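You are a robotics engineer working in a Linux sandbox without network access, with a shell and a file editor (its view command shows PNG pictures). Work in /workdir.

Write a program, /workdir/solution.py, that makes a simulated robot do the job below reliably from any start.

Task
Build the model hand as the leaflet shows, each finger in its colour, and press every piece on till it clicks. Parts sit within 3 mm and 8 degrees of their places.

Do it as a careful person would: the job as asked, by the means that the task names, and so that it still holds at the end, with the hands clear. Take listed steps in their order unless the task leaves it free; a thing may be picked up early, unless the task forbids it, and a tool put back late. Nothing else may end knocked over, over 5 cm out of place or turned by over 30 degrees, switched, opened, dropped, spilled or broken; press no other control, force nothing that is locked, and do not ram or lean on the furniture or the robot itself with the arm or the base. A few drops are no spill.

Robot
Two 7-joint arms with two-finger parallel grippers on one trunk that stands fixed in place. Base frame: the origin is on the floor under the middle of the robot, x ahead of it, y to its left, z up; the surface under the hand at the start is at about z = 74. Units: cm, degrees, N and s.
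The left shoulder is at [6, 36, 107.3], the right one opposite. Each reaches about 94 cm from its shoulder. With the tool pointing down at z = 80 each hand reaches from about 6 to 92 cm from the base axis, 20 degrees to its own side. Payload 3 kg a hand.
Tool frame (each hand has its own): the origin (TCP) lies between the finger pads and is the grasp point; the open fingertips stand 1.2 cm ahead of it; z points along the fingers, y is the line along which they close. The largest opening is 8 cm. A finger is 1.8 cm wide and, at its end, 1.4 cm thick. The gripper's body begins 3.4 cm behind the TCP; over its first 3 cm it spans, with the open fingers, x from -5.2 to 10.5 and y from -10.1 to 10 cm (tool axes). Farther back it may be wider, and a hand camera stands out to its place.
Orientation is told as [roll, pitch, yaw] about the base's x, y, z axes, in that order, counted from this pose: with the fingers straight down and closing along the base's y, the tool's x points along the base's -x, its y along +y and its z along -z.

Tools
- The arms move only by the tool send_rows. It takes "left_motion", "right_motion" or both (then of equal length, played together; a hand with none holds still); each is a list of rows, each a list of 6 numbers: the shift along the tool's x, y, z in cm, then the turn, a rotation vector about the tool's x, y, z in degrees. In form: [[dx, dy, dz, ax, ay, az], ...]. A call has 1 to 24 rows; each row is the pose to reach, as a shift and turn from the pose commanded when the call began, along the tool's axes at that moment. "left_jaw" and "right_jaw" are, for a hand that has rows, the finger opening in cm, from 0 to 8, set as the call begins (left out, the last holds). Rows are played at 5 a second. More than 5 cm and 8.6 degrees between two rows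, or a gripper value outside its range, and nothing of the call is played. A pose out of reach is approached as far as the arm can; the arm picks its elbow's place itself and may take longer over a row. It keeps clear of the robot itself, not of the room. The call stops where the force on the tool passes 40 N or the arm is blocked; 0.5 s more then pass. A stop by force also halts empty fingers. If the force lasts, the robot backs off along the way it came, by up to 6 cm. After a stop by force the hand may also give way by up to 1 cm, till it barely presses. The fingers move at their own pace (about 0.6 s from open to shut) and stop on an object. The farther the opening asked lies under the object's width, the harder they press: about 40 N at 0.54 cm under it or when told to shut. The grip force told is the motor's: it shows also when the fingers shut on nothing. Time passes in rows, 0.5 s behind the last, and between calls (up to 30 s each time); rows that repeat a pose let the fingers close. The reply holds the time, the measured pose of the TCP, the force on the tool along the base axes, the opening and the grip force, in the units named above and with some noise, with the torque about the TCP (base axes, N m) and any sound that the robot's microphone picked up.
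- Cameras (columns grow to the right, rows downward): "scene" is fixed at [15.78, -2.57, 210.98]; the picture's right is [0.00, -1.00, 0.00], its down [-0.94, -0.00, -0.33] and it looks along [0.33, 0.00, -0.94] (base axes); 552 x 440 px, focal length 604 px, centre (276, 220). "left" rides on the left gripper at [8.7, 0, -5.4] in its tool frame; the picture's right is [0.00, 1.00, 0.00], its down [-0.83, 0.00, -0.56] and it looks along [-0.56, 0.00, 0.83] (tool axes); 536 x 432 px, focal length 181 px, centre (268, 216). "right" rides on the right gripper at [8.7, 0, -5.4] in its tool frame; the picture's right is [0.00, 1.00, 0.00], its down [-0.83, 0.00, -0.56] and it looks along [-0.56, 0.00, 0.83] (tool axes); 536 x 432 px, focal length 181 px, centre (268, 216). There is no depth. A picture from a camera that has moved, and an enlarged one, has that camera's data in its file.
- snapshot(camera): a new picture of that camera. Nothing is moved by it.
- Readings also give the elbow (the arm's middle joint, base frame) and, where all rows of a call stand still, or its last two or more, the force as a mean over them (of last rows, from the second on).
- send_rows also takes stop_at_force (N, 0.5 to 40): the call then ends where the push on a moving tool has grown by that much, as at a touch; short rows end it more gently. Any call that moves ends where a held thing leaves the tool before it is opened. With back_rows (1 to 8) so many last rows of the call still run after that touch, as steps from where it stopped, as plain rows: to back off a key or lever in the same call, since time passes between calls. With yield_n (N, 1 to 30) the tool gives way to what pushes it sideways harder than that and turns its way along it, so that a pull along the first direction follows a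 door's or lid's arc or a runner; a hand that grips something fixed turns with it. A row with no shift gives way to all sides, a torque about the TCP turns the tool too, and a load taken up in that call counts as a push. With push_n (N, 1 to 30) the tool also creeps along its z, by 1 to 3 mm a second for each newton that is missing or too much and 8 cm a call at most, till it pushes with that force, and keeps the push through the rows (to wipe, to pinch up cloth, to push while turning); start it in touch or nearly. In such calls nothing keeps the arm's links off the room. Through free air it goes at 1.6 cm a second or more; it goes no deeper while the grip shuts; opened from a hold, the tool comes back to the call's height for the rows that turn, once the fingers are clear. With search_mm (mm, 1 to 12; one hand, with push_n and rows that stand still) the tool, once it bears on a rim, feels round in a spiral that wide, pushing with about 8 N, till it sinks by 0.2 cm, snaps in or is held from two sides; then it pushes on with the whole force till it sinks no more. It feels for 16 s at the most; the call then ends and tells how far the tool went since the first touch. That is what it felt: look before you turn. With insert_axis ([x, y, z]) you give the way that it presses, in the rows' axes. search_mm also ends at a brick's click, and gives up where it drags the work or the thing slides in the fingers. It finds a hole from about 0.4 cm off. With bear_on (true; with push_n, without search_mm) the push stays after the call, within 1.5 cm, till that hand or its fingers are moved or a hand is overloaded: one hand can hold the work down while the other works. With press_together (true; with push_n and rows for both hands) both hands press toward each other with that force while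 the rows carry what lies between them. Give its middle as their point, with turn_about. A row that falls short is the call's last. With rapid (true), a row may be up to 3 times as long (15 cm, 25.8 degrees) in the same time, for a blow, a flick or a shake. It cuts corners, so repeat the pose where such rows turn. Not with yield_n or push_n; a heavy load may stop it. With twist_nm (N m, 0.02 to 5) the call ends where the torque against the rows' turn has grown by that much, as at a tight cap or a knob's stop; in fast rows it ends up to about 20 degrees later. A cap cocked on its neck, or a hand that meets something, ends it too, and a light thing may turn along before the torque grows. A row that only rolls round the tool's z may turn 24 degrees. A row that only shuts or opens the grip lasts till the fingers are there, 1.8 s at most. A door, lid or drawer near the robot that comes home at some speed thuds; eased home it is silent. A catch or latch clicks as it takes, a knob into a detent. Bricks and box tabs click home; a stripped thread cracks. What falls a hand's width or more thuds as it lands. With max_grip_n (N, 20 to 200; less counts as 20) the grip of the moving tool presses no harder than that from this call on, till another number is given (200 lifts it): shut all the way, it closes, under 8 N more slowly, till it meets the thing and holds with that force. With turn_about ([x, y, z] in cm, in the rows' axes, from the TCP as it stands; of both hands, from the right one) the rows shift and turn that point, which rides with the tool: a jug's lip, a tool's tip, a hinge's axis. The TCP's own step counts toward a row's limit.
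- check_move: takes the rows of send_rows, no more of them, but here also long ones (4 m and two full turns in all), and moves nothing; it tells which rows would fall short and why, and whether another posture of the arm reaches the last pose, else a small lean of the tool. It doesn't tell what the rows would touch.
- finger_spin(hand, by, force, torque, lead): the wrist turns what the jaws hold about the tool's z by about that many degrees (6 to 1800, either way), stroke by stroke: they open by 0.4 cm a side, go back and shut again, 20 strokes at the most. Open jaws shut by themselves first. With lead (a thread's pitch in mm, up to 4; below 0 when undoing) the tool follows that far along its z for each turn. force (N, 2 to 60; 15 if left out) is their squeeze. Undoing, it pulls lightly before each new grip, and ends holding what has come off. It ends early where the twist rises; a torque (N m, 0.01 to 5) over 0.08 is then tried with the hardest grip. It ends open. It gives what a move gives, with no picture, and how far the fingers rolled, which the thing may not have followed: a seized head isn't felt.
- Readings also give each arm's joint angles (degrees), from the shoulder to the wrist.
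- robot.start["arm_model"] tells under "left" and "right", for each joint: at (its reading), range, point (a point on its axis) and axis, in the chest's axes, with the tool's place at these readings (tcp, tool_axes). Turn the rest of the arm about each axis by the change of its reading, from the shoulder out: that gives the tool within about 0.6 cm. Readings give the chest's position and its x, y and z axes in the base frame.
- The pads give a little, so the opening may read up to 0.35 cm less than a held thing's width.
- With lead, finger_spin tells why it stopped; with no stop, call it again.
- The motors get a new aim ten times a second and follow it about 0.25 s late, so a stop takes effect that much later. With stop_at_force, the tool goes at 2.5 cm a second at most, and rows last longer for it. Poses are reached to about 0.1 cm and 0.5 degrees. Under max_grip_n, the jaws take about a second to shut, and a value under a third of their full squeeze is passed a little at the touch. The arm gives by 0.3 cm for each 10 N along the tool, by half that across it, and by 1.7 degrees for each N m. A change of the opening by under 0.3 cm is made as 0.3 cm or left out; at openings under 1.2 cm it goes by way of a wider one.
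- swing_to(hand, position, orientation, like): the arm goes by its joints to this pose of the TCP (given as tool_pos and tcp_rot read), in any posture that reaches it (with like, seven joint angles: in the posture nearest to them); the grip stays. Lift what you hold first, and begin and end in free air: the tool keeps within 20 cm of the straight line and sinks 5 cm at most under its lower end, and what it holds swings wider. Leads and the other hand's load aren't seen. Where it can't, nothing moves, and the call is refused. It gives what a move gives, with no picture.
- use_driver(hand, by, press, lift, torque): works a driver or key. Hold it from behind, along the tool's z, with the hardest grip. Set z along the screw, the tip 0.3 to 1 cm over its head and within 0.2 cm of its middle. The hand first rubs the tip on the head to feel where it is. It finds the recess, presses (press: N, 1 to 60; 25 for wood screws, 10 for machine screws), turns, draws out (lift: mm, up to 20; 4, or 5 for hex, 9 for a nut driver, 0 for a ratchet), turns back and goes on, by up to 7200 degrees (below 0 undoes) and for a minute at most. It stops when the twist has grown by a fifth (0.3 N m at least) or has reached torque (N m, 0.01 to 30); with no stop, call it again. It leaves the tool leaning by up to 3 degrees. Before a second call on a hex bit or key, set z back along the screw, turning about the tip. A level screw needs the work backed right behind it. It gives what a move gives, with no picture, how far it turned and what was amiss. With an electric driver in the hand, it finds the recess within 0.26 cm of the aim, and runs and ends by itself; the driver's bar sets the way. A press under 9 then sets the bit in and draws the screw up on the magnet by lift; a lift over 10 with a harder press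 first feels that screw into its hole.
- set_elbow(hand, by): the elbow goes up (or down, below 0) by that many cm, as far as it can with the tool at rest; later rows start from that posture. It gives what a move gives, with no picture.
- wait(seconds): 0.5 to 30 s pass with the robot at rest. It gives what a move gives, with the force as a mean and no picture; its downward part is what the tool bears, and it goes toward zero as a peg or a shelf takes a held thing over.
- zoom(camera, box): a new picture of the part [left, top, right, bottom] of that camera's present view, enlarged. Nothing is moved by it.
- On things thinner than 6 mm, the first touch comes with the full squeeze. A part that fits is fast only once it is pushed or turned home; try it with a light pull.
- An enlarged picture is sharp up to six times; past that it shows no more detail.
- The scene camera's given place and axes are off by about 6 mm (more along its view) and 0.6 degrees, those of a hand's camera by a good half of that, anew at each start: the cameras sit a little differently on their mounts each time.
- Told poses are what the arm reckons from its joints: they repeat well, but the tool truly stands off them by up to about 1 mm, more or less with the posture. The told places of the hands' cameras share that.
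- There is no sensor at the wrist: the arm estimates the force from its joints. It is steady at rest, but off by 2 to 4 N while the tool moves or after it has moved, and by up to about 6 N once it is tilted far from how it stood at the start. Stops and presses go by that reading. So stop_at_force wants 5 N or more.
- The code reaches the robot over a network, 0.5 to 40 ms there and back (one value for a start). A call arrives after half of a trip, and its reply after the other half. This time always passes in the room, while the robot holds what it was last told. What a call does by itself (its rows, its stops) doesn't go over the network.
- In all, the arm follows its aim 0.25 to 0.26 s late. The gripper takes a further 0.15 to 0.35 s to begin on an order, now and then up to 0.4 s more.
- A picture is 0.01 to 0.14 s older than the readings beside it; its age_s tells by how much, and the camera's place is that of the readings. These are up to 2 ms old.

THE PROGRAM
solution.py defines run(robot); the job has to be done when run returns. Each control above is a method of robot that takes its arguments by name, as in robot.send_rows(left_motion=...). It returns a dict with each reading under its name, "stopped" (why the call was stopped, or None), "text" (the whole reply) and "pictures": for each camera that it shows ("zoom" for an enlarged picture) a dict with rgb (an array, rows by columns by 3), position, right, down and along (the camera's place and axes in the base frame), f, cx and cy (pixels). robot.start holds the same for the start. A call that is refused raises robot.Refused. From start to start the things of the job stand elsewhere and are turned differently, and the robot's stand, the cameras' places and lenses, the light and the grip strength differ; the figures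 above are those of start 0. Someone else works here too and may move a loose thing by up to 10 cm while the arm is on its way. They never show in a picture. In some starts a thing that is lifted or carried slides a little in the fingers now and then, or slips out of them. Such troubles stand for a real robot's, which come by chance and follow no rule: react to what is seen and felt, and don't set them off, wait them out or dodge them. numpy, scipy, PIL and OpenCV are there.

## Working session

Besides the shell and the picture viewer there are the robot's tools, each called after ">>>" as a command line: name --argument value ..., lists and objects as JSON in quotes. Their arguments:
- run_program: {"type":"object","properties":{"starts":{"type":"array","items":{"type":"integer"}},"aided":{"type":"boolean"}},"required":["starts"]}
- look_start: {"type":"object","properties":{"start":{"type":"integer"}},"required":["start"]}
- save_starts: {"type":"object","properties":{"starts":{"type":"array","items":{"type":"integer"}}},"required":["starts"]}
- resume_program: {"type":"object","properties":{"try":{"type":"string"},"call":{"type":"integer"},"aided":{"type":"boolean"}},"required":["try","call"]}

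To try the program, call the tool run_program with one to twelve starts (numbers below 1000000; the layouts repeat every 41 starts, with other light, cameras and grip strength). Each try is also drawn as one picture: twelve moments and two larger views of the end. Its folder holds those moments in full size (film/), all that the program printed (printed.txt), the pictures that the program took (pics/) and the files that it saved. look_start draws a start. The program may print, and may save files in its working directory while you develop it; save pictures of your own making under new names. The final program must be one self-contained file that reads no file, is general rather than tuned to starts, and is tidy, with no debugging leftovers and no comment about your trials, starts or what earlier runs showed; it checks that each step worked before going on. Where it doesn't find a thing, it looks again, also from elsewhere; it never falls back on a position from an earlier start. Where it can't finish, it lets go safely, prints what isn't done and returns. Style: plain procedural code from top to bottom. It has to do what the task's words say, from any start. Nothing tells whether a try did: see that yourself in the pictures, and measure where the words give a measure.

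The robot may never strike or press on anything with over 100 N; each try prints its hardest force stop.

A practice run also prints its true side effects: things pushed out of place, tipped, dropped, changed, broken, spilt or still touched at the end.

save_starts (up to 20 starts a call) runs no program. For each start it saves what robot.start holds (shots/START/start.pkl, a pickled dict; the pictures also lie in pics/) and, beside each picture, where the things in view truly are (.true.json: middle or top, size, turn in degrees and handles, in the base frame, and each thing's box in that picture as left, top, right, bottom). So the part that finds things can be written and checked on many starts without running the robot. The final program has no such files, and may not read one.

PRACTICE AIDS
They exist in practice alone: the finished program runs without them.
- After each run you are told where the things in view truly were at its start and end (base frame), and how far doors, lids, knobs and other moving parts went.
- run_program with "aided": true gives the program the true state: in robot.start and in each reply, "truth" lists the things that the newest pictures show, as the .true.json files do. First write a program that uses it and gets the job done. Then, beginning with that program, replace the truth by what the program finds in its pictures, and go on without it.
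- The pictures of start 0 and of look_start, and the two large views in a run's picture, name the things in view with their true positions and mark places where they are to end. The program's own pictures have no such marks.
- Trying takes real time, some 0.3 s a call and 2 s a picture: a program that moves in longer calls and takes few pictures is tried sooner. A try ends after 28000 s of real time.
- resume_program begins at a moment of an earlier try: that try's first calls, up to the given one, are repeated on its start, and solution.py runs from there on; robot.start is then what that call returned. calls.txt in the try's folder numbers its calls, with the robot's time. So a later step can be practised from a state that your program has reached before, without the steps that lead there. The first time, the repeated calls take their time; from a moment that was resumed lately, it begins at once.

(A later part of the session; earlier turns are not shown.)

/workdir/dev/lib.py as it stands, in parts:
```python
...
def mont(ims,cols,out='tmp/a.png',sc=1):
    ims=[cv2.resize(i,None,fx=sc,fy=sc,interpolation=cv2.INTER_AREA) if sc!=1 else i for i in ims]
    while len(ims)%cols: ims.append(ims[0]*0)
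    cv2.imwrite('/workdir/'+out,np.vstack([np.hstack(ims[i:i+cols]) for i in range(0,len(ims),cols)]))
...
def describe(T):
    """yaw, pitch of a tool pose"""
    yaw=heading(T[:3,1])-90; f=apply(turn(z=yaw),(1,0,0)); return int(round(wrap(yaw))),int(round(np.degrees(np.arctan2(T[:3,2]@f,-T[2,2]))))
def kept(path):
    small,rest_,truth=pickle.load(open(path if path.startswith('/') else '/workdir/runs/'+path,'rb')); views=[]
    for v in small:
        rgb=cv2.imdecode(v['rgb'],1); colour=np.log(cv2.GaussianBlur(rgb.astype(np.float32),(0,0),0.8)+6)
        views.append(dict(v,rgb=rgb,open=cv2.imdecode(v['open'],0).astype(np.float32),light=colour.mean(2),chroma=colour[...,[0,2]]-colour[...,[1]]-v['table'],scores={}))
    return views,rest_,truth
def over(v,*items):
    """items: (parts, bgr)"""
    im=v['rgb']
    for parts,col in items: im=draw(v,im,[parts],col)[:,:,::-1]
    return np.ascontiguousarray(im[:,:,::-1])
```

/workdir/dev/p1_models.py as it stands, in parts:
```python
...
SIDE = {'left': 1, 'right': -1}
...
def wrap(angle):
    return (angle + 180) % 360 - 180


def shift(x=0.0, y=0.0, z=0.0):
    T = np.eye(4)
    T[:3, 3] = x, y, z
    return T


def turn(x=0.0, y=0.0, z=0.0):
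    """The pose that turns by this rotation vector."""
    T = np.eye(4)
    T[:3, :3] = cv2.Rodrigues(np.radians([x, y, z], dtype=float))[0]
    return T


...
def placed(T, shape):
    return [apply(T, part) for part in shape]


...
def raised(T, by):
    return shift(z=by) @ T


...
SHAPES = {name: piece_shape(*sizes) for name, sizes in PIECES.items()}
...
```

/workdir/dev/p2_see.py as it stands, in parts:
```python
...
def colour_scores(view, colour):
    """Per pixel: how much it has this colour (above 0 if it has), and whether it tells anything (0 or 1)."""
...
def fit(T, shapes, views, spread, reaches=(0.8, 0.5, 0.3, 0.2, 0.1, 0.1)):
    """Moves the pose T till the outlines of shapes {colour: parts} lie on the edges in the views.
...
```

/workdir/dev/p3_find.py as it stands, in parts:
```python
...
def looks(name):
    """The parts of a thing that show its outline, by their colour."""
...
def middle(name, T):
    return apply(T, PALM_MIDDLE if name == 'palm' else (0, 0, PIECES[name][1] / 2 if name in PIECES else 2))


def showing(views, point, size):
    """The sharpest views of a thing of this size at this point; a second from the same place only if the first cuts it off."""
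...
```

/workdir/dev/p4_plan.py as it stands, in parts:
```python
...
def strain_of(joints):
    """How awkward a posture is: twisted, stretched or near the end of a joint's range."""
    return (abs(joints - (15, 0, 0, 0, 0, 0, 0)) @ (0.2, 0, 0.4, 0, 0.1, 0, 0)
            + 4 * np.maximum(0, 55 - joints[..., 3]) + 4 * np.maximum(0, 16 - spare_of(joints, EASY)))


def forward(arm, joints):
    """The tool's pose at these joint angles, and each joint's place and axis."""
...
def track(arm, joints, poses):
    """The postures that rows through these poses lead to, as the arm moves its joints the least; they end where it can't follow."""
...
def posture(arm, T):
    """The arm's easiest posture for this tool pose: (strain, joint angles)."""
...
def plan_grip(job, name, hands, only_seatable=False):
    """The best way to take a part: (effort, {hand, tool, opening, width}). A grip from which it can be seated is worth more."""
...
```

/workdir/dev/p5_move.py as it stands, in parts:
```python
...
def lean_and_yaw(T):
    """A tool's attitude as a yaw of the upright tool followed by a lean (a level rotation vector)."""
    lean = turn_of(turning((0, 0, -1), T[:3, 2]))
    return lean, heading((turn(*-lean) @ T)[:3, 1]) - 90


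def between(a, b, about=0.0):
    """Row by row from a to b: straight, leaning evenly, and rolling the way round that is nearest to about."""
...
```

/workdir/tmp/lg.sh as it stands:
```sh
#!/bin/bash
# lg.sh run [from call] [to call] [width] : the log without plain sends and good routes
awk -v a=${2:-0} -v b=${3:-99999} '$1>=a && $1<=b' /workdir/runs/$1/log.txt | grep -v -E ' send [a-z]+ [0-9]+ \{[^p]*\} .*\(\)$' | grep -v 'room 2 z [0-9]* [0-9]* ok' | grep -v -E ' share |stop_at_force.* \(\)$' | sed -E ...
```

```bash
cd /workdir; for s in 0 12 36; do echo == $s; bash tmp/lg.sh 028_start$s 26 9999 175 | grep -v 'touch6\|surveyed'; done
```

```text
== 0
31 t40 r55 inspected stand 0.81 [0.21 0.33] ((stand [55.26 -4.56 77.8 ] -148 0 err [-0.04 0.04 0. ] -148.00 0))
31 t40 r55 plan stand 3.56 (right (-148 0) 5.04)
39 t49 r61 picked stand 0.08 0.00 3.64
41 t52 r62 TROUBLE stand the fingers shut without it
41 t52 r62 pick:1375 < fetch:1421 < place_stand:1597 < do_step:1630
67 t73 r92 s (0.09 0.39)
67 t73 r92 palm (0.88 0.00)
67 t73 r96 site 9.17 [48. -2.]
67 t73 r100 plan stand 4.83 (right (-149 0) 5.04)
73 t88 r109 inspected stand 0.82 [0.19 0.57] ((stand [47.19 -3.48 77.8 ] -150 0 err [-0.11 0.02 0. ] -149.00 0))
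73 t88 r109 plan stand 5.37 (right (-150 0) 5.04)
80 t96 r114 picked stand 0.05 3.70 3.64
81 t98 r115 route right roll 150 room 0 z None 1 [-3 -8 38 100 5 86 -204]
87 t109 r125 send right 1 {stop_at_force:8} [48.06 -2.09 79.26] off [0.52 0.3 ] 3.70 [43 28 -3 128 4 24 36] ( touch1
89 t111 r131 STEP 15
89 t111 r131 plan palm inf None
89 t111 r131 route right roll -172 room 0 z None 1 [33 2 -14 97 -3 64 112]
98 t127 r142 inspected palm 0.90 [0.3 0.19] ((palm [88.53 -25.22 75.2 ] 135 90 err [-0.07 -0.02 0. ] 135.00 90))
98 t127 r142 plan palm inf None
98 t127 r143 drag ([86.96 -24.28 77.89] [71.96 -42.28 77.89] (-152 -45) 22)
103 t134 r147 send right 1 {stop_at_force:7} [86.96 -24.19 77.87] off [0.59 0.18] 0.00 [-22 76 36 74 -50 2 -181] ( touch1
104 t139 r152 send right 23 {push_n:10 insert_axis:(-0.71 0.00 0.71)} [72.01 -42.22 77.87] off [0.06 0.43] 0.00 [-50 61 34 109 -61 -13 -183] ()
105 t140 r153 plan palm 205.26 (right (160 0) 3.67)
112 t146 r160 inspected palm 0.84 [0.23 1.52] ((palm [73.54 -43.16 75.2 ] 133 90 err [-0.16 0.04 -0. ] 133.00 90))
112 t146 r160 plan palm 205.92 (right (158 0) 3.67)
117 t153 r165 picked palm 0.08 2.23 2.27
120 t155 r168 grip palm 0.56 16 [-0.18 0.01 0.04] [-0.03 0.55 0.82] ((palm [73.44 -43.18 82.2 ] 132 90 err [-0.26 0.02 -0. ] 132.00 90))
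120 t155 r169 handover 38 ([64.08 -14.88 98.94] ([25.21 0.52 0. ] -199.06) ([-60. 30.87 0. ] -16.08))
132 t175 r191 taken 2.37
134 t178 r195 route right roll -51 room 0 z None 1 [-114 23 121 131 -22 63 -91]
134 t178 r195 route right roll 309 room 0 z None 1 [-70 37 102 96 -20 82 -204]
134 t178 r195 route right roll 0 room 0 z None 1 [-86 23 103 119 3 59 -145]
134 t178 r195 route right roll -360 room 0 z None 1 [-64 -8 68 100 33 83 111]
136 t182 r202 swing right [54. -34. 107.] [6. -11. -4. 132. -1. 60. -107.] [6. -11. -3. 132. -1. 60. -107.]
142 t191 r216 sight 0.79 [0. -0.12 -0.19] [0. 0.03 -0.03] ((stand [48.05 -2.21 77.61] 0 0 err [-0.15 -0.11 -0.19] 0.00 0))
147 t196 r224 sight 0.86 [0.05 0. 0.07] [0.03 -0. -0.01] ((stand [48.1 -2.2 77.87] 0 0 err [-0.1 -0.1 0.07] 0.00 0))
147 t196 r224 grip palm 0.70 1 [-0.47 -0. 0.01] [0. 0.12 -0.04] ((palm [45.89 -2.08 89.08] 0 0 err [-0.01 -0.08 -0.12] 0.00 0))
149 t200 r231 send left 12 {stop_at_force:12} [49.13 -2.24 86.91] off [0.62 0.29] 2.37 [21 30 18 108 4 60 -144] ( touch12
149 t200 r231 lowered 0 0 [0.07 0.02 -0.04]
150 t202 r234 send left 8 {push_n:22 insert_axis:(0.34 0.00 0.94)} [49.13 -2.19 86.78] off [0.14 0.11] 2.37 [21 30 18 108 4 59 -144] (heard: snap)
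150 t202 r234 pressed palm (180 20) [0.07 0.07 -0.17] True
152 t206 r239 STEP 14
== 12
31 t38 r56 inspected stand 0.80 [0.14 0.04] ((stand [67.4 -1.56 77.8 ] -149 0 err [-0.2 0.04 0. ] -149.00 0))
31 t38 r56 plan stand 4.35 (right (-149 0) 5.04)
38 t46 r60 picked stand 0.09 3.73 3.64
39 t47 r62 route right roll 149 room 0 z None 1 [17 35 22 51 -13 97 -177]
45 t59 r70 send right 1 {stop_at_force:8} [47.99 0.03 79.15] off [0.51 0.32] 3.73 [58 30 -16 125 18 27 28] ( touch1
47 t61 r75 STEP 15
47 t61 r75 plan palm inf None
47 t61 r75 route right roll -174 room 0 z None 1 [52 2 -34 97 -3 64 112]
56 t75 r84 neighbour rack 0.55 (0.21 0.20)
56 t75 r84 inspected palm 0.80 [0.11 2.23] ((palm [92.79 -25.85 75.61] -125 85 err [-0.11 0.05 0.11] -125.00 86))
56 t75 r85 plan palm inf None
56 t75 r86 drag ([92.29 -27.42 78.3 ] [77.29 -48.42 78.3 ] (-174 -30) 22)
61 t82 r90 send right 1 {stop_at_force:7} [92.29 -27.34 78.26] off [0.57 0.23] 0.00 [-3 77 16 48 -26 27 -169] ( touch1
62 t87 r95 send right 23 {push_n:10 insert_axis:(-0.50 -0.00 0.87)} [77.52 -48.25 77.87] off [0.46 0.72] 0.00 [-32 53 19 100 -33 2 -176] ()
63 t88 r96 plan palm 216.35 (right (80 -20) 3.74)
70 t95 r103 inspected palm 0.86 [0.39 5. ] ((palm [78.2 -46.5 75.2] -124 90 err [-0.1 0.1 -0. ] -124.00 90))
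70 t95 r103 plan palm 206.53 (right (-99 0) 3.67)
76 t107 r110 picked palm 0.04 2.23 2.27
79 t109 r113 grip palm 0.63 1 [-0.24 -0.04 0.06] [0.08 0.84 1.51] ((palm [78.26 -46.68 82.29] -125 90 err [-0.04 -0.08 -0.01] -125.00 90))
79 t109 r114 handover 39 ([62.67 -6.17 101.04] ([0.41 0.74 0. ] -213.49) ([-68.94 57.85 0. ] -40.00))
79 t109 r114 route right roll -115 room 0 z None 1 [6 53 -29 37 23 93 88]
88 t130 r133 taken 2.37
98 t144 r152 sight 0.87 [-0. -0.13 0.06] [-0. 0.01 -0.01] ((stand [48. -0.09 77.86] 0 0 err [-0. -0.09 0.06] 0.00 0))
103 t149 r159 sight 0.81 [-0.13 0.03 0.02] [0.04 0. 0.01] ((stand [47.87 -0.06 77.82] 0 0 err [-0.13 -0.06 0.02] 0.00 0))
103 t149 r159 grip palm 0.71 1 [-0.3 -0.01 0.04] [0.01 -0.41 -0.04] ((palm [46.06 0.01 88.95] 0 0 err [-0.04 -0.09 -0.05] 0.00 0))
105 t153 r164 send left 12 {stop_at_force:12} [48.7 -0.13 87.16] off [0.78 0.3 ] 2.37 [30 26 7 112 10 58 -150] ( touch12
105 t153 r164 lowered 0 0 [0.07 0.01 0.12]
106 t155 r167 send left 8 {push_n:22 insert_axis:(0.34 0.00 0.94)} [48.7 -0.08 87.02] off [0.15 0. ] 2.37 [30 26 7 112 10 58 -150] (heard: snap)
106 t155 r167 pressed palm (180 20) [0.07 0.06 -0.02] True
108 t158 r169 STEP 14
== 36
31 t48 r67 inspected stand 0.80 [0.52 0.11] ((stand [52.68 -14.52 77.8 ] 84 0 err [-0.12 -0.02 0. ] 83.00 0))
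31 t48 r67 plan stand 2.12 (right (84 0) 5.04)
39 t57 r72 picked stand 0.08 3.73 3.64
44 t64 r79 send right 1 {stop_at_force:8} [48.02 -10.08 79.15] off [0.5 0.33] 3.72 [29 23 3 137 -3 20 34] ( touch1
46 t66 r91 STEP 15
46 t66 r91 plan palm 451.52 (right (53 45) 5.33)
54 t84 r102 inspected palm 0.80 [0.15 0.2 ] ((palm [92.27 -21.3 78.79] 83 1 err [-0.03 0. 0.09] 83.00 0))
54 t84 r102 plan palm 452.51 (right (53 45) 5.33)
60 t92 r107 picked palm 0.08 2.37 3.93
61 t93 r109 aside palm 114.30 ([39.22 -41.45 80.7 ] (171 45))
67 t104 r123 send right 1 {stop_at_force:8} [39.2 -41.38 80.76] off [0.56 0.17] 2.37 [-48 27 37 135 -16 70 -166] ( touch1
69 t106 r124 plan palm 80.56 (right (-9 -15) 3.80)
78 t117 r133 inspected palm 0.83 [0.47 0.41] ((palm [36.97 -40.97 78.79] 171 1 err [0.07 0.03 0.09] 171.00 0))
78 t117 r133 plan palm 89.18 (right (171 -16) 3.80)
79 t119 r134 route right roll 180 room 0 z None 1 [-2 -61 -8 169 -9 56 -173]
79 t119 r135 route right roll -180 room 0 z None 1 [-98 -88 31 139 52 116 116]
79 t119 r135 route right roll 0 room 0 z None 1 [-66 -14 72 113 17 87 10]
79 t119 r135 route right roll -360 room 0 z None 1 [-104 -72 48 107 43 133 115]
80 t121 r136 route right roll 180 room 0 z None 1 [-1 -61 -8 169 -9 56 -173]
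80 t121 r137 route right roll -180 room 0 z None 1 [-98 -88 31 139 52 116 116]
80 t121 r137 route right roll 0 room 0 z None 1 [-66 -15 72 113 18 87 9]
80 t121 r137 route right roll -360 room 0 z None 1 [-101 -74 49 111 44 130 116]
82 t125 r139 swing right [54. -24. 112.] [11. -11. 3. 124. 1. 67. -96.] [11. -11. 3. 124. 1. 68. -97.]
82 t125 r140 route right roll 61 room 0 z None 1 [11 -63 -20 169 -23 59 -162]
82 t125 r140 route right roll -299 room 0 z None 1 [-40 -57 23 141 23 81 113]
84 t127 r141 route right roll 61 room 0 z None 1 [11 -63 -20 169 -23 59 -162]
84 t127 r141 route right roll -299 room 0 z None 1 [-40 -57 23 141 23 81 113]
84 t127 r141 TROUBLE palm no way there for the right hand
84 t127 r141 travel:1163 < pick:1366 < fetch:1421 < add_part:1606 < do_step:1632
109 t145 r168 s (0.13 0.58)
109 t145 r170 palm (0.18 0.33 0.35 0.20)
109 t145 r173 TROUBLE palm it doesn't show on the table
109 t145 r173 do_step:1628
```

```bash
cd /workdir; cat > tmp/t7.py <<'E'
exec(open('/workdir/dev/lib.py').read())
job,steps,call=pickle.load(open('runs/028_start36/c01.pkl','rb'))
P=shift(36.97,-40.97,78.79)@turn(z=171)@shift(1.7,0,-4.75); job['things']['palm']=P
arm=job['right']; arm['joints']=np.array([11,-11,3,124,1,68,-97.]); arm['tool']=forward(arm,arm['joints'])[0]
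c,plan=plan_grip(job,'palm',SIDE); T=plan['tool']; print(c,describe(T),T[:3,3],posture(arm,T),posture(arm,raised(T,4.5)))
start=arm['tool']; end=raised(T,4.5); roll=wrap(lean_and_yaw(T)[1]-lean_and_yaw(start)[1])
for height in np.arange(85,112,5):
    a,b=(raised(X,max(0,height-X[2,3])) for X in (start,end)); L=between(start,a)+between(a,b,roll)+between(b,end)+[T]
    p=track(arm,arm['joints'],L); print(height,len(p),len(L),p[-1].round(),strain_of(p[-1]))
views,_,tr=kept('028_start36/k109_survey.pkl')
seen=showing(views,middle('palm',P),14); print([v['eye'] for v in seen]); print(fit(P,looks('palm'),seen,[2,2,.7,8,8,25]))
mont([over(v,(placed(P,SHAPES['palm']),(255,0,255))) for v in seen]+[cv2.cvtColor((np.clip(colour_scores(v,'grey')[0],-1,1)*127+128).astype(np.uint8),cv2.COLOR_GRAY2BGR) for v in seen],len(seen),sc=0.7)
E
python tmp/t7.py
```

```text
84.3105004258029 (171, -15) [ 35.29 -40.7   80.74] (np.float64(76.8105004258029), array([ 58.81,  12.25, -49.17, 160.9 , 127.83,   5.13,  73.  ])) (np.float64(93.86721580487679), array([ 72.26,  -5.34, -63.31, 163.25, 116.88, -10.35,  79.  ]))
85 8 14 [   9.  -25.   -8.  167.  -11.   29. -139.] 66.92943398472471
90 9 15 [   8.  -31.  -10.  171.  -13.   30. -145.] 81.17240853082222
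95 9 16 [   9.  -37.  -10.  168.  -13.   39. -145.] 71.15267617993682
100 10 17 [   9.  -46.  -13.  169.  -15.   45. -152.] 76.88167439794958
105 11 18 [   9.  -55.  -15.  168.  -17.   53. -158.] 74.89126965112436
110 13 20 [   8.  -61.  -18.  170.  -21.   56. -164.] 82.66863515957975
[array([ 50.9 , -28.91, 112.32]), array([ 50.9 , -28.91, 112.32]), array([ 50.9 , -28.91, 112.32]), array([ 71.89, -28.87, 112.26])]
(np.float64(0.19518903792468173), array([[ -0.97,  -0.23,   0.06,  34.9 ],
       [  0.22,  -0.97,  -0.05, -40.69],
       [  0.07,  -0.03,   1.  ,  74.11],
       [  0.  ,   0.  ,   0.  ,   1.  ]]))sol:797: RuntimeWarning: invalid value encountered in arccos
```

View /workdir/tmp/a.png

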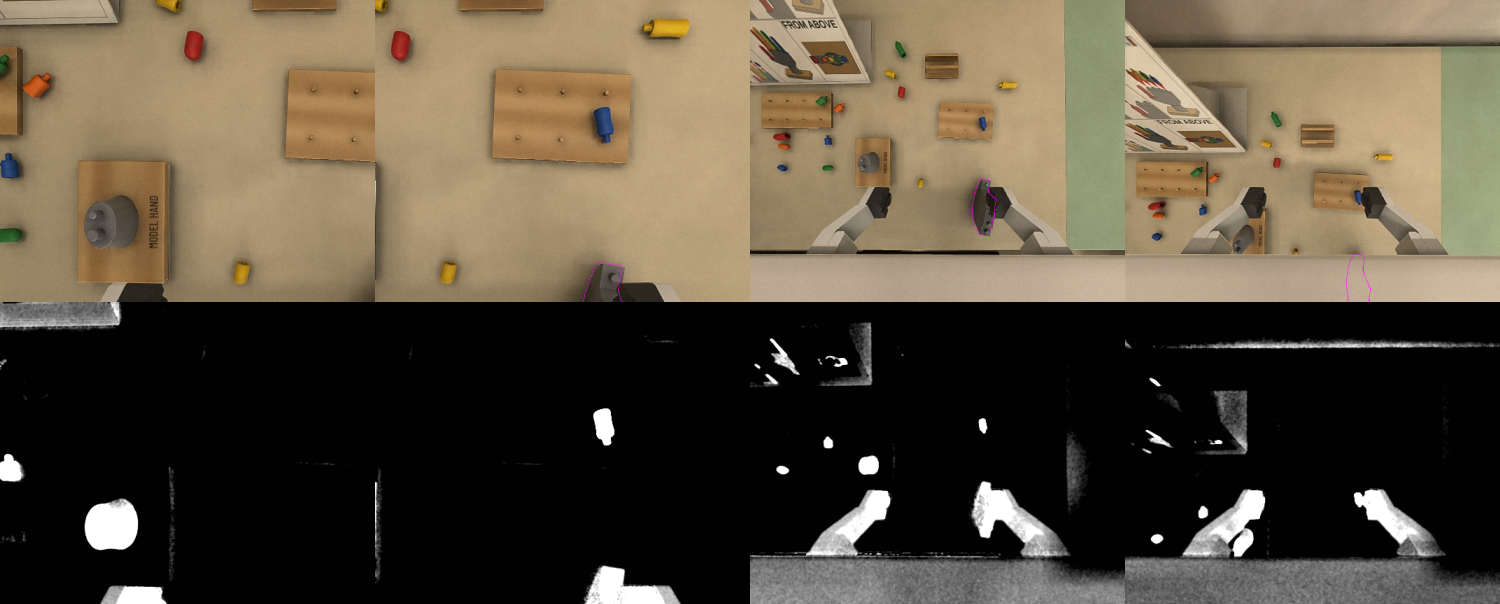

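```bash
cd /workdir && wc -l dev/*.py && cat dev/p1_models.py dev/p2_see.py
```

```text
   17 dev/build.py
   72 dev/debug.py
   76 dev/lib.py
  179 dev/p1_models.py
  201 dev/p2_see.py
  253 dev/p3_find.py
  363 dev/p4_plan.py
  175 dev/p5_move.py
  183 dev/p6_look.py
  306 dev/p7_job.py
 1825 total
"""Builds the model hand: palm on the stand, then thumb, knuckles, middle joints and tips.

Units are cm and degrees. A pose is a 4 x 4 matrix, a shape a list of convex
parts (arrays of corners), and a cloud an array of points on surfaces.
"""
import itertools

import cv2
import numpy as np
from scipy import ndimage
from scipy.optimize import linear_sum_assignment
from scipy.spatial import ConvexHull, cKDTree
from scipy.spatial.distance import cdist
from scipy.spatial.transform import Rotation

# ---------------------------------------------------------------- the kit

TABLE = 74.0
SIDE = {'left': 1, 'right': -1}
OTHER = {'left': 'right', 'right': 'left'}

# (colour, kind): radius, length of the body, radius of the peg on top; in the leaflet's order.
PIECES = {
    ('red', 'knuckle'): (1.10, 3.1, 0.375), ('red', 'tip'): (1.00, 3.0, 0),
    ('orange', 'knuckle'): (0.98, 3.7, 0.375), ('yellow', 'knuckle'): (0.98, 4.1, 0.375),
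    ('green', 'knuckle'): (0.98, 3.8, 0.375), ('blue', 'knuckle'): (0.93, 3.1, 0.375),
    ('orange', 'middle'): (0.90, 2.4, 0.3), ('yellow', 'middle'): (0.90, 2.7, 0.3),
    ('green', 'middle'): (0.90, 2.5, 0.3), ('blue', 'middle'): (0.85, 2.1, 0.3),
    ('orange', 'tip'): (0.83, 2.4, 0), ('yellow', 'tip'): (0.83, 2.5, 0),
    ('green', 'tip'): (0.83, 2.4, 0), ('blue', 'tip'): (0.78, 2.2, 0),
}
PEG = 0.8
# The palm's frame: origin under the wrist, x from the thumb to the little finger, z up.
PALM_PEGS = {'red': (-6.8, 3.6), 'orange': (-3.45, 8.4), 'yellow': (-1.15, 8.7),
             'green': (1.15, 8.4), 'blue': (3.45, 7.7)}
PALM_FACES = [
    [(-2.4, 0), (2.45, 0), (3.9, 1.8), (4.25, 2.55), (4.6, 7.7), (-4.6, 7.7), (-4.6, 0.75)],
    [(-4.5, 0.7), (-7.7, 2.5), (-7.9, 2.75), (-8.0, 3.6), (-4.5, 3.6)],
    [(-5.4, 3.55), (-4.6, 4.6), (-4.0, 4.6), (-4.0, 3.55)],
    [(-4.6, 7.0), (-4.6, 8.4), (2.3, 8.4), (2.3, 7.0)],
    [(-2.3, 8.0), (-2.3, 8.7), (0, 8.7), (0, 8.0)],
]
PALM_MIDDLE = np.array([-0.7, 0, 4.5])
STUMP_TOP = 6.2


# ---------------------------------------------------------------- poses and shapes

def unit(v):
    return np.asarray(v, float) / np.linalg.norm(v)


def heading(v):
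    return np.degrees(np.arctan2(v[1], v[0]))


def wrap(angle):
    return (angle + 180) % 360 - 180


def shift(x=0.0, y=0.0, z=0.0):
    T = np.eye(4)
    T[:3, 3] = x, y, z
    return T


def turn(x=0.0, y=0.0, z=0.0):
    """The pose that turns by this rotation vector."""
    T = np.eye(4)
    T[:3, :3] = cv2.Rodrigues(np.radians([x, y, z], dtype=float))[0]
    return T


def turn_of(T):
    return Rotation.from_matrix(T[:3, :3]).as_rotvec(degrees=True)


def turning(a, b):
    """The smallest turn that takes the direction a to b."""
    return turn(*Rotation.align_vectors(b, a)[0].as_rotvec(degrees=True))


def apart(a, b):
    """The distance and the angle between two poses."""
    return np.linalg.norm(a[:3, 3] - b[:3, 3]), np.linalg.norm(turn_of(np.linalg.inv(a) @ b))


def apply(T, points):
    return np.asarray(points) @ T[:3, :3].T + T[:3, 3]


def placed(T, shape):
    return [apply(T, part) for part in shape]


def lowest(T, parts):
    return apply(T, np.vstack(parts))[:, 2].min()


def raised(T, by):
    return shift(z=by) @ T


DOWN = turn(y=180)


def tool_pose(point, yaw, pitch=0.0):
    """Fingers closing level; with pitch > 0 they point along yaw, the camera underneath."""
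    return shift(*point) @ turn(z=yaw) @ turn(y=-pitch) @ DOWN


def box(x0, x1, y0, y1, z0, z1):
    return np.array([(x, y, z) for x in (x0, x1) for y in (y0, y1) for z in (z0, z1)], float)


def turned(profile, x=0.0, y=0.0):
    """A round convex part with an upright axis, from its (height, radius) profile."""
    a = np.radians(np.arange(0, 360, 18))
    return np.vstack([np.c_[x + r * np.cos(a), y + r * np.sin(a), z + 0 * a] for z, r in profile])


def peg(x, z, radius, length=PEG):
    return turned([(z - 0.3, radius), (z + length - 0.1, radius), (z + length, radius - 0.1)], x)


def piece_shape(radius, length, peg_radius):
    """A finger piece, its socket at the origin and its axis along z."""
    foot = [(0, 0.87 * radius), (0.2, radius)]
    if not peg_radius:
        dome = [(length - radius + radius * np.sin(a), radius * np.cos(a)) for a in np.radians(range(0, 91, 15))]
        return [turned(foot + dome)]
    waist = length / 2
    return [turned(foot + [(waist + 0.05, 0.9 * radius)]),
            turned([(waist - 0.05, 0.9 * radius), (length - 0.4, radius), (length, 0.85 * radius)]),
            peg(0, length, peg_radius)]


SHAPES = {name: piece_shape(*sizes) for name, sizes in PIECES.items()}
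SHAPES['palm'] = ([np.array([(x, y, z) for x, z in face for y in (-1.2, 1.2)]) for face in PALM_FACES]
                  + [peg(x, z, 0.45) for x, z in PALM_PEGS.values()])
# The stand has the palm's axes: the thick peg is on the thumb's side, at -x.
STAND_BASE = [box(-7, 7, -5, 5, 0, 2)]
STUMP = [np.vstack([turned([(2, 1)]) * (3.0, 2.1, 1), turned([(STUMP_TOP, 1)]) * (2.4, 1.5, 1)]),
         peg(-1, STUMP_TOP, 0.6, 1.4), peg(1, STUMP_TOP, 0.4, 1.4)]
SHAPES['stand'] = STAND_BASE + STUMP
# What else stands on the table: two dowel boards, the palm's rack and the leaflet on its easel.
for name, half, pins in (('long board', 10.5, (-7.5, -2.5, 2.5, 7.5)), ('short board', 8.0, (-5, 0, 5))):
    SHAPES[name] = [box(-half, half, -5.25, 5.25, 0, 0.9)] + [peg(x, 0.9, 0.3) + (0, y, 0) for x in pins for y in (-2.8, 2.8)]
SHAPES['rack'] = [box(-4.8, 4.8, -3.5, 3.5, 0, 0.8), box(-4.5, 4.5, 1.3, 2.1, 0, 3.2), box(-4.5, 4.5, -2.1, -1.3, 0, 3.2)]
SHAPES['leaflet'] = [np.vstack([box(0, 14, -21, 21, 0, 0), box(7, 10, -21, 21, 28, 28)])]


def places(stand):
    """Where each part belongs with the stand at this pose."""
    found = {'stand': stand, 'palm': stand @ shift(z=STUMP_TOP)}
    tops = {colour: found['palm'] @ shift(x, 0, z) for colour, (x, z) in PALM_PEGS.items()}
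    for name, (_, length, _) in PIECES.items():
        found[name] = tops[name[0]]
        tops[name[0]] = found[name] @ shift(z=length)
    return found


SHAPES['model'] = [part for name, T in places(np.eye(4)).items() for part in placed(T, SHAPES[name])]


def finger_shape(gap, sweep=0.0):
    """Both fingers in the tool frame; sweep adds the room that each crosses as it shuts."""
    inner, outer = gap / 2 - sweep, gap / 2
    finger = np.vstack([box(-0.9, 0.9, inner, outer + 1.4, 1.2, 1.2), box(-1.05, 1.05, inner, outer + 2.6, -3.4, -3.4)])
    return [finger, finger * (1, -1, 1)]


GRIPPER_BODY = [box(-1.9, 1.9, -10.1, 10.1, -9.5, -3.4), box(-5.2, -1.9, -1.6, 1.6, -8.5, -5.0),
                box(7.5, 11.0, -1.8, 1.8, -8.7, -5.1), box(1.9, 9.0, -1.2, 1.2, -10.5, -7.0),
                box(-4.4, 4.4, -4.4, 4.4, -16.0, -10.5)]
# The dark pads at the widest opening, and the camera's nominal mount, in the tool frame.
PAD = np.array([(0.74, 5.0, 1.08), (0.71, 4, 1.11), (-0.56, 4, 1.12), (-0.85, 4, 0.59), (-0.85, 4, -0.55),
                (-0.86, 4.85, -0.55), (0.74, 5.0, -0.49)])
MOUNT = shift(8.651, 0, -5.323) @ turn(y=-34.22) @ turn(z=90)


# ---------------------------------------------------------------- pictures

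# Colour sectors about the table's own colour: from, to (degrees) and the least saturation.
HUES = {'red': (-22, 45, 0.45), 'orange': (-69, -22, 0.58), 'yellow': (-110, -69, 0.58),
        'green': (-200, -110, 0.40), 'blue': (80, 160, 0.48)}
BLUR = 1.0
COOL = np.array([-0.45, 0.89], np.float32)


def project(view, points):
    """Pixel places and depths of points."""
    p = (points - view['eye']) @ view['axes'].T
    depth = np.maximum(p[..., 2], 0.5)
    return view['centre'] + view['f'] * p[..., :2] / depth[..., None], depth


def on_level(view, pixels, z):
    """Where the rays through these pixels meet the level z."""
    pixels = np.asarray(pixels, float)
    rays = np.concatenate([(pixels - view['centre']) / view['f'], np.ones_like(pixels[..., :1])], -1) @ view['axes']
    return view['eye'] + rays * (z - view['eye'][2]) / np.minimum(rays[..., 2:], -0.02)


def sample(image, pixels, outside=0):
    pixels = np.asarray(pixels, np.float32)
    return cv2.remap(image, pixels[..., 0], pixels[..., 1], cv2.INTER_LINEAR, borderValue=outside)


def silhouette(view, parts):
    mask = np.zeros(view['light'].shape, np.uint8)
    for part in parts:
        corners = np.clip(project(view, part)[0], -3e4, 3e4) * 16
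        cv2.fillConvexPoly(mask, cv2.convexHull(corners.astype(np.int32)), 1, shift=4)
    return mask


def tool_of(picture):
    """The pose of the tool whose camera took this picture."""
    told = shift(*picture['position'])
    told[:3, :3] = np.c_[picture['right'], picture['down'], picture['along']]
    return told @ np.linalg.inv(MOUNT)


def make_view(picture, gap, camera, hiding=()):
    """A hand camera's picture: its corrected place, its colours against the table's, and what the gripper and these parts leave open."""
    tool = tool_of(picture)
    lens = tool @ camera['mount']
    colour = np.log(cv2.GaussianBlur(picture['rgb'].astype(np.float32), (0, 0), 0.8) + 6)
    view = {'tool': tool, 'eye': lens[:3, 3], 'axes': lens[:3, :3].T, 'f': picture['f'],
            'centre': np.array([picture['cx'], picture['cy']]) - 0.5, 'light': colour.mean(2),
            'chroma': colour[..., [0, 2]] - colour[..., [1]] - camera['table'], 'scores': {}}
    view['rgb'] = picture['rgb']  # dbg
    gripper = silhouette(view, placed(tool, finger_shape(gap) + GRIPPER_BODY[:1]) + list(hiding))
    view['open'] = (cv2.distanceTransform(1 - gripper, cv2.DIST_L2, 3) > view['f'] / 200).astype(np.float32)
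    return view


def against_table(view):
    """Per pixel: its whiteness, and its coolness and brightness over those of the table round it, which sun and shade tint."""
    both = np.dstack([view['chroma'] @ COOL, view['light']])
    few = both[::8, ::8]
    plain = ((np.linalg.norm(view['chroma'], axis=2) < 0.24) & (view['open'] > 0))[::8, ::8]
    usual = np.median(few[plain], 0) if plain.sum() > 50 else np.array([0, np.median(few[..., 1])], np.float32)
    white = (both - usual) @ np.array([1, 0.25], np.float32)
    plain &= abs(white[::8, ::8]) < 0.1
    half = max(6, int(13 / 8 * view['f'] / max(15, view['eye'][2] - TABLE)))
    ground = np.zeros((9, 11, 2), np.float32)
    for i, j in np.ndindex(9, 11):
        window = np.s_[max(0, 6 * i + 3 - half):6 * i + 3 + half, max(0, 6 * j + 3 - half):6 * j + 3 + half]
        ground[i, j] = np.median(few[window][plain[window]], 0) if plain[window].sum() > 10 else usual
    return white, *np.moveaxis(both - cv2.resize(ground, both.shape[1::-1]), 2, 0)


def colour_scores(view, colour):
    """Per pixel: how much it has this colour (above 0 if it has), and whether it tells anything (0 or 1)."""
    scores = view['scores']
    if colour in HUES and colour not in scores:
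        red, blue = view['chroma'][..., 0], view['chroma'][..., 1]
        first, last, least = HUES[colour]
        inside = (np.degrees(np.arctan2(blue, red)) - first) % 360 < last - first
        scores[colour] = np.where(inside, np.clip((np.hypot(red, blue) - least) / 0.2, -1, 1), -1), view['open']
    elif colour == 'any':
        scores.setdefault(colour, (np.dstack([view['light'], 1.5 * view['chroma']]) / np.float32(0.15), view['open']))
    elif colour not in scores:
        coloured = np.max([colour_scores(view, hue)[0] for hue in HUES], 0) > 0
        white, cool, light = against_table(view)
        grey = (cool - 0.1 * np.clip(light, -1.2, 0.5) - 0.1) / 0.05
        wood = (-cool - 0.12 * np.clip(light, -0.4, 0.6) - 0.15) / 0.08
        white = (white - 0.07) / 0.04
        for key, score, covered in (('grey', grey, coloured), ('white', white, coloured), ('wood', wood, coloured | (grey > 1))):
            scores[key] = np.clip(score, -2, 6 if key == 'grey' else 1), view['open'] * (1 - cv2.dilate(covered.astype(np.uint8), np.ones((5, 5))))
    return scores[colour]


def outline(view, parts, count=160):
    """Points along the silhouette of these parts, with their outward directions in the picture."""
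    starts, ends = [], []
    for part in parts:
        hull = part[cv2.convexHull(project(view, part)[0].astype(np.float32), returnPoints=False)[:, 0]]
        starts.append(hull)
        ends.append(np.roll(hull, -1, 0))
    starts, ends = np.vstack(starts), np.vstack(ends)
    runs = project(view, ends)[0] - project(view, starts)[0]
    lengths = np.linalg.norm(runs, axis=1) + 1e-9
    total = np.cumsum(lengths)
    along = np.arange(0.3, total[-1], max(1.5, total[-1] / count / len(parts) ** 0.5))
    i = np.searchsorted(total, along)
    points = ends[i] + (starts[i] - ends[i]) * ((total[i] - along) / lengths[i])[:, None]
    normals = runs[i][:, ::-1] * (1, -1) / lengths[i][:, None]
    if len(parts) > 1 and len(points):
        free = sample(silhouette(view, parts), [project(view, points)[0] + 2 * normals])[0] == 0
        points, normals = points[free], normals[free]
    return points, normals


def edge_offsets(view, colour, pixels, normals, reach):
    """How far along each normal the colour ends, or for 'any' changes (pixels); how clearly; and whether the place shows."""
    step = max(0.5, reach / 24)
    width = int(round(max(2.5, 0.2 * reach) / step))
    count = int(round(reach / step)) + width
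    offsets = step * np.arange(-count, count + 1)
    lines = pixels[:, None] + offsets[:, None] * normals[:, None]
    score, known = (sample(image, lines) for image in colour_scores(view, colour))
    drop = -ndimage.correlate1d(score, np.sign(np.arange(-width, width + 1)) / width, axis=1)
    drop = np.linalg.norm(drop, axis=2) if colour == 'any' else drop
    known = ndimage.minimum_filter1d(known, 2 * width + 1, axis=1) > 0.5
    peaks = known & (drop >= ndimage.maximum_filter1d(drop, 3, axis=1)) & (abs(offsets) <= reach)
    rows = np.arange(len(pixels))
    best = np.clip(np.argmax(peaks * np.minimum(drop, 4) * np.exp(-(offsets / reach) ** 2), 1), 1, 2 * count - 1)
    before, at, after = (drop[rows, best + k] for k in (-1, 0, 1))
    fine = np.clip((after - before) / np.maximum(2 * (2 * at - before - after), 1e-6), -0.5, 0.5)
    return offsets[best] + step * fine, np.clip(1.5 * at - 0.5, 0, 1) * peaks[rows, best], known[:, count]


def filling(T, shapes, views):
    """How far the shapes are filled with their colour in these views, from -1 to 1."""
    good = shown = 0.0
    for colour, parts in shapes.items():
        for view in views:
            mask = cv2.erode(silhouette(view, placed(T, parts)), np.ones((3, 3))) > 0
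            score, known = colour_scores(view, colour)
            good += (np.clip(2 * score[mask], -1, 1) * known[mask]).sum()
            shown += known[mask].sum()
    return good / max(shown, 10.0)


def fit(T, shapes, views, spread, reaches=(0.8, 0.5, 0.3, 0.2, 0.1, 0.1)):
    """Moves the pose T till the outlines of shapes {colour: parts} lie on the edges in the views.

    spread is how far T may be off: cm along and degrees about the base's axes. Each view may
    also be off sideways a little, the more the farther away, and blur may move all its edges in
    or out. Gives the fit's quality (0 to 1) and the pose.
    """
    middle = np.vstack([part for parts in shapes.values() for part in parts]).mean(0)
    play = [0.03 + 0.008 * max(0, np.linalg.norm(view['eye'] - apply(T, middle)) - 10) for view in views]
    prior = np.r_[spread[:3], np.radians(spread[3:]), np.ravel([(side, side, BLUR) for side in play])] ** -2.0
    gone = np.zeros(len(prior))
    eased = views
    for reach in reaches:
        centre = apply(T, middle)
        normal, pull = np.diag(prior), -prior * gone
        met, shown = 0.0, 1e-9
        for k, view in enumerate(eased):
            for colour, parts in shapes.items():
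                points, normals = outline(view, placed(T, parts))
                if len(points) < 4:
                    continue
                pixels, depth = project(view, points)
                pixel = depth.mean() / view['f']
                offsets, sure, known = edge_offsets(view, colour, pixels, normals, max(3.0, reach / pixel))
                errors = (offsets - gone[8 + 3 * k]) * depth / view['f']
                slant = (normals * (pixels - view['centre'])).sum(1) / view['f']
                push = normals @ view['axes'][:2] - slant[:, None] * view['axes'][2]
                J = np.zeros((len(points), len(prior)))
                J[:, :6] = np.c_[push, np.cross(points - centre, push)]
                J[:, 6 + 3 * k:9 + 3 * k] = np.c_[normals, depth / view['f']]
                weight = sure / (1 + (errors / max(0.4 * reach, pixel)) ** 2) * 40 / max(40, len(points))
                weight /= (0.015 + pixel + 0.1 * reach) ** 2
                normal += J.T @ (J * weight[:, None])
                pull += J.T @ (errors * weight)
                met += np.mean(sure * known * np.exp(-(errors / max(0.5 * reach, 0.05 + pixel)) ** 2)) / pixel
                shown += (0.7 * known.mean() + 0.3) / pixel
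        step = np.linalg.solve(normal, pull)
        gone += step
        T = shift(*(centre + step[:3])) @ turn(*np.degrees(step[3:6])) @ shift(*-centre) @ T
        slips = gone[6:].reshape(-1, 3)[:, :2]
        eased = [dict(view, eye=view['eye'] - slip @ view['axes'][:2]) for view, slip in zip(views, slips)]
    return met / shown * (1 if 'any' in shapes else np.clip(0.4 + filling(T, shapes, eased), 0, 1)), T


def true_mount(view):
    """Where the camera sits on the gripper, from its view of the open pads; None if they don't show clearly."""
    pads = {'pad': [PAD, PAD * (1, -1, 1)]}
    light = view['light']
    dark = np.percentile(light[silhouette(view, placed(view['tool'], pads['pad'])) > 0], 20)
    score = np.clip(((dark + np.median(light)) / 2 + 0.1 - light) / 0.2, -1, 1).astype(np.float32)
    view['scores']['pad'] = score, np.ones_like(score)
    quality, seen = fit(view['tool'], pads, [view], [1, 1, 1, 0.4, 0.4, 0.4], (1.0, 0.8, 0.5, 0.3, 0.2, 0.1, 0.1))
    return np.linalg.inv(seen) @ view['tool'] @ MOUNT if quality > 0.4 else None
```

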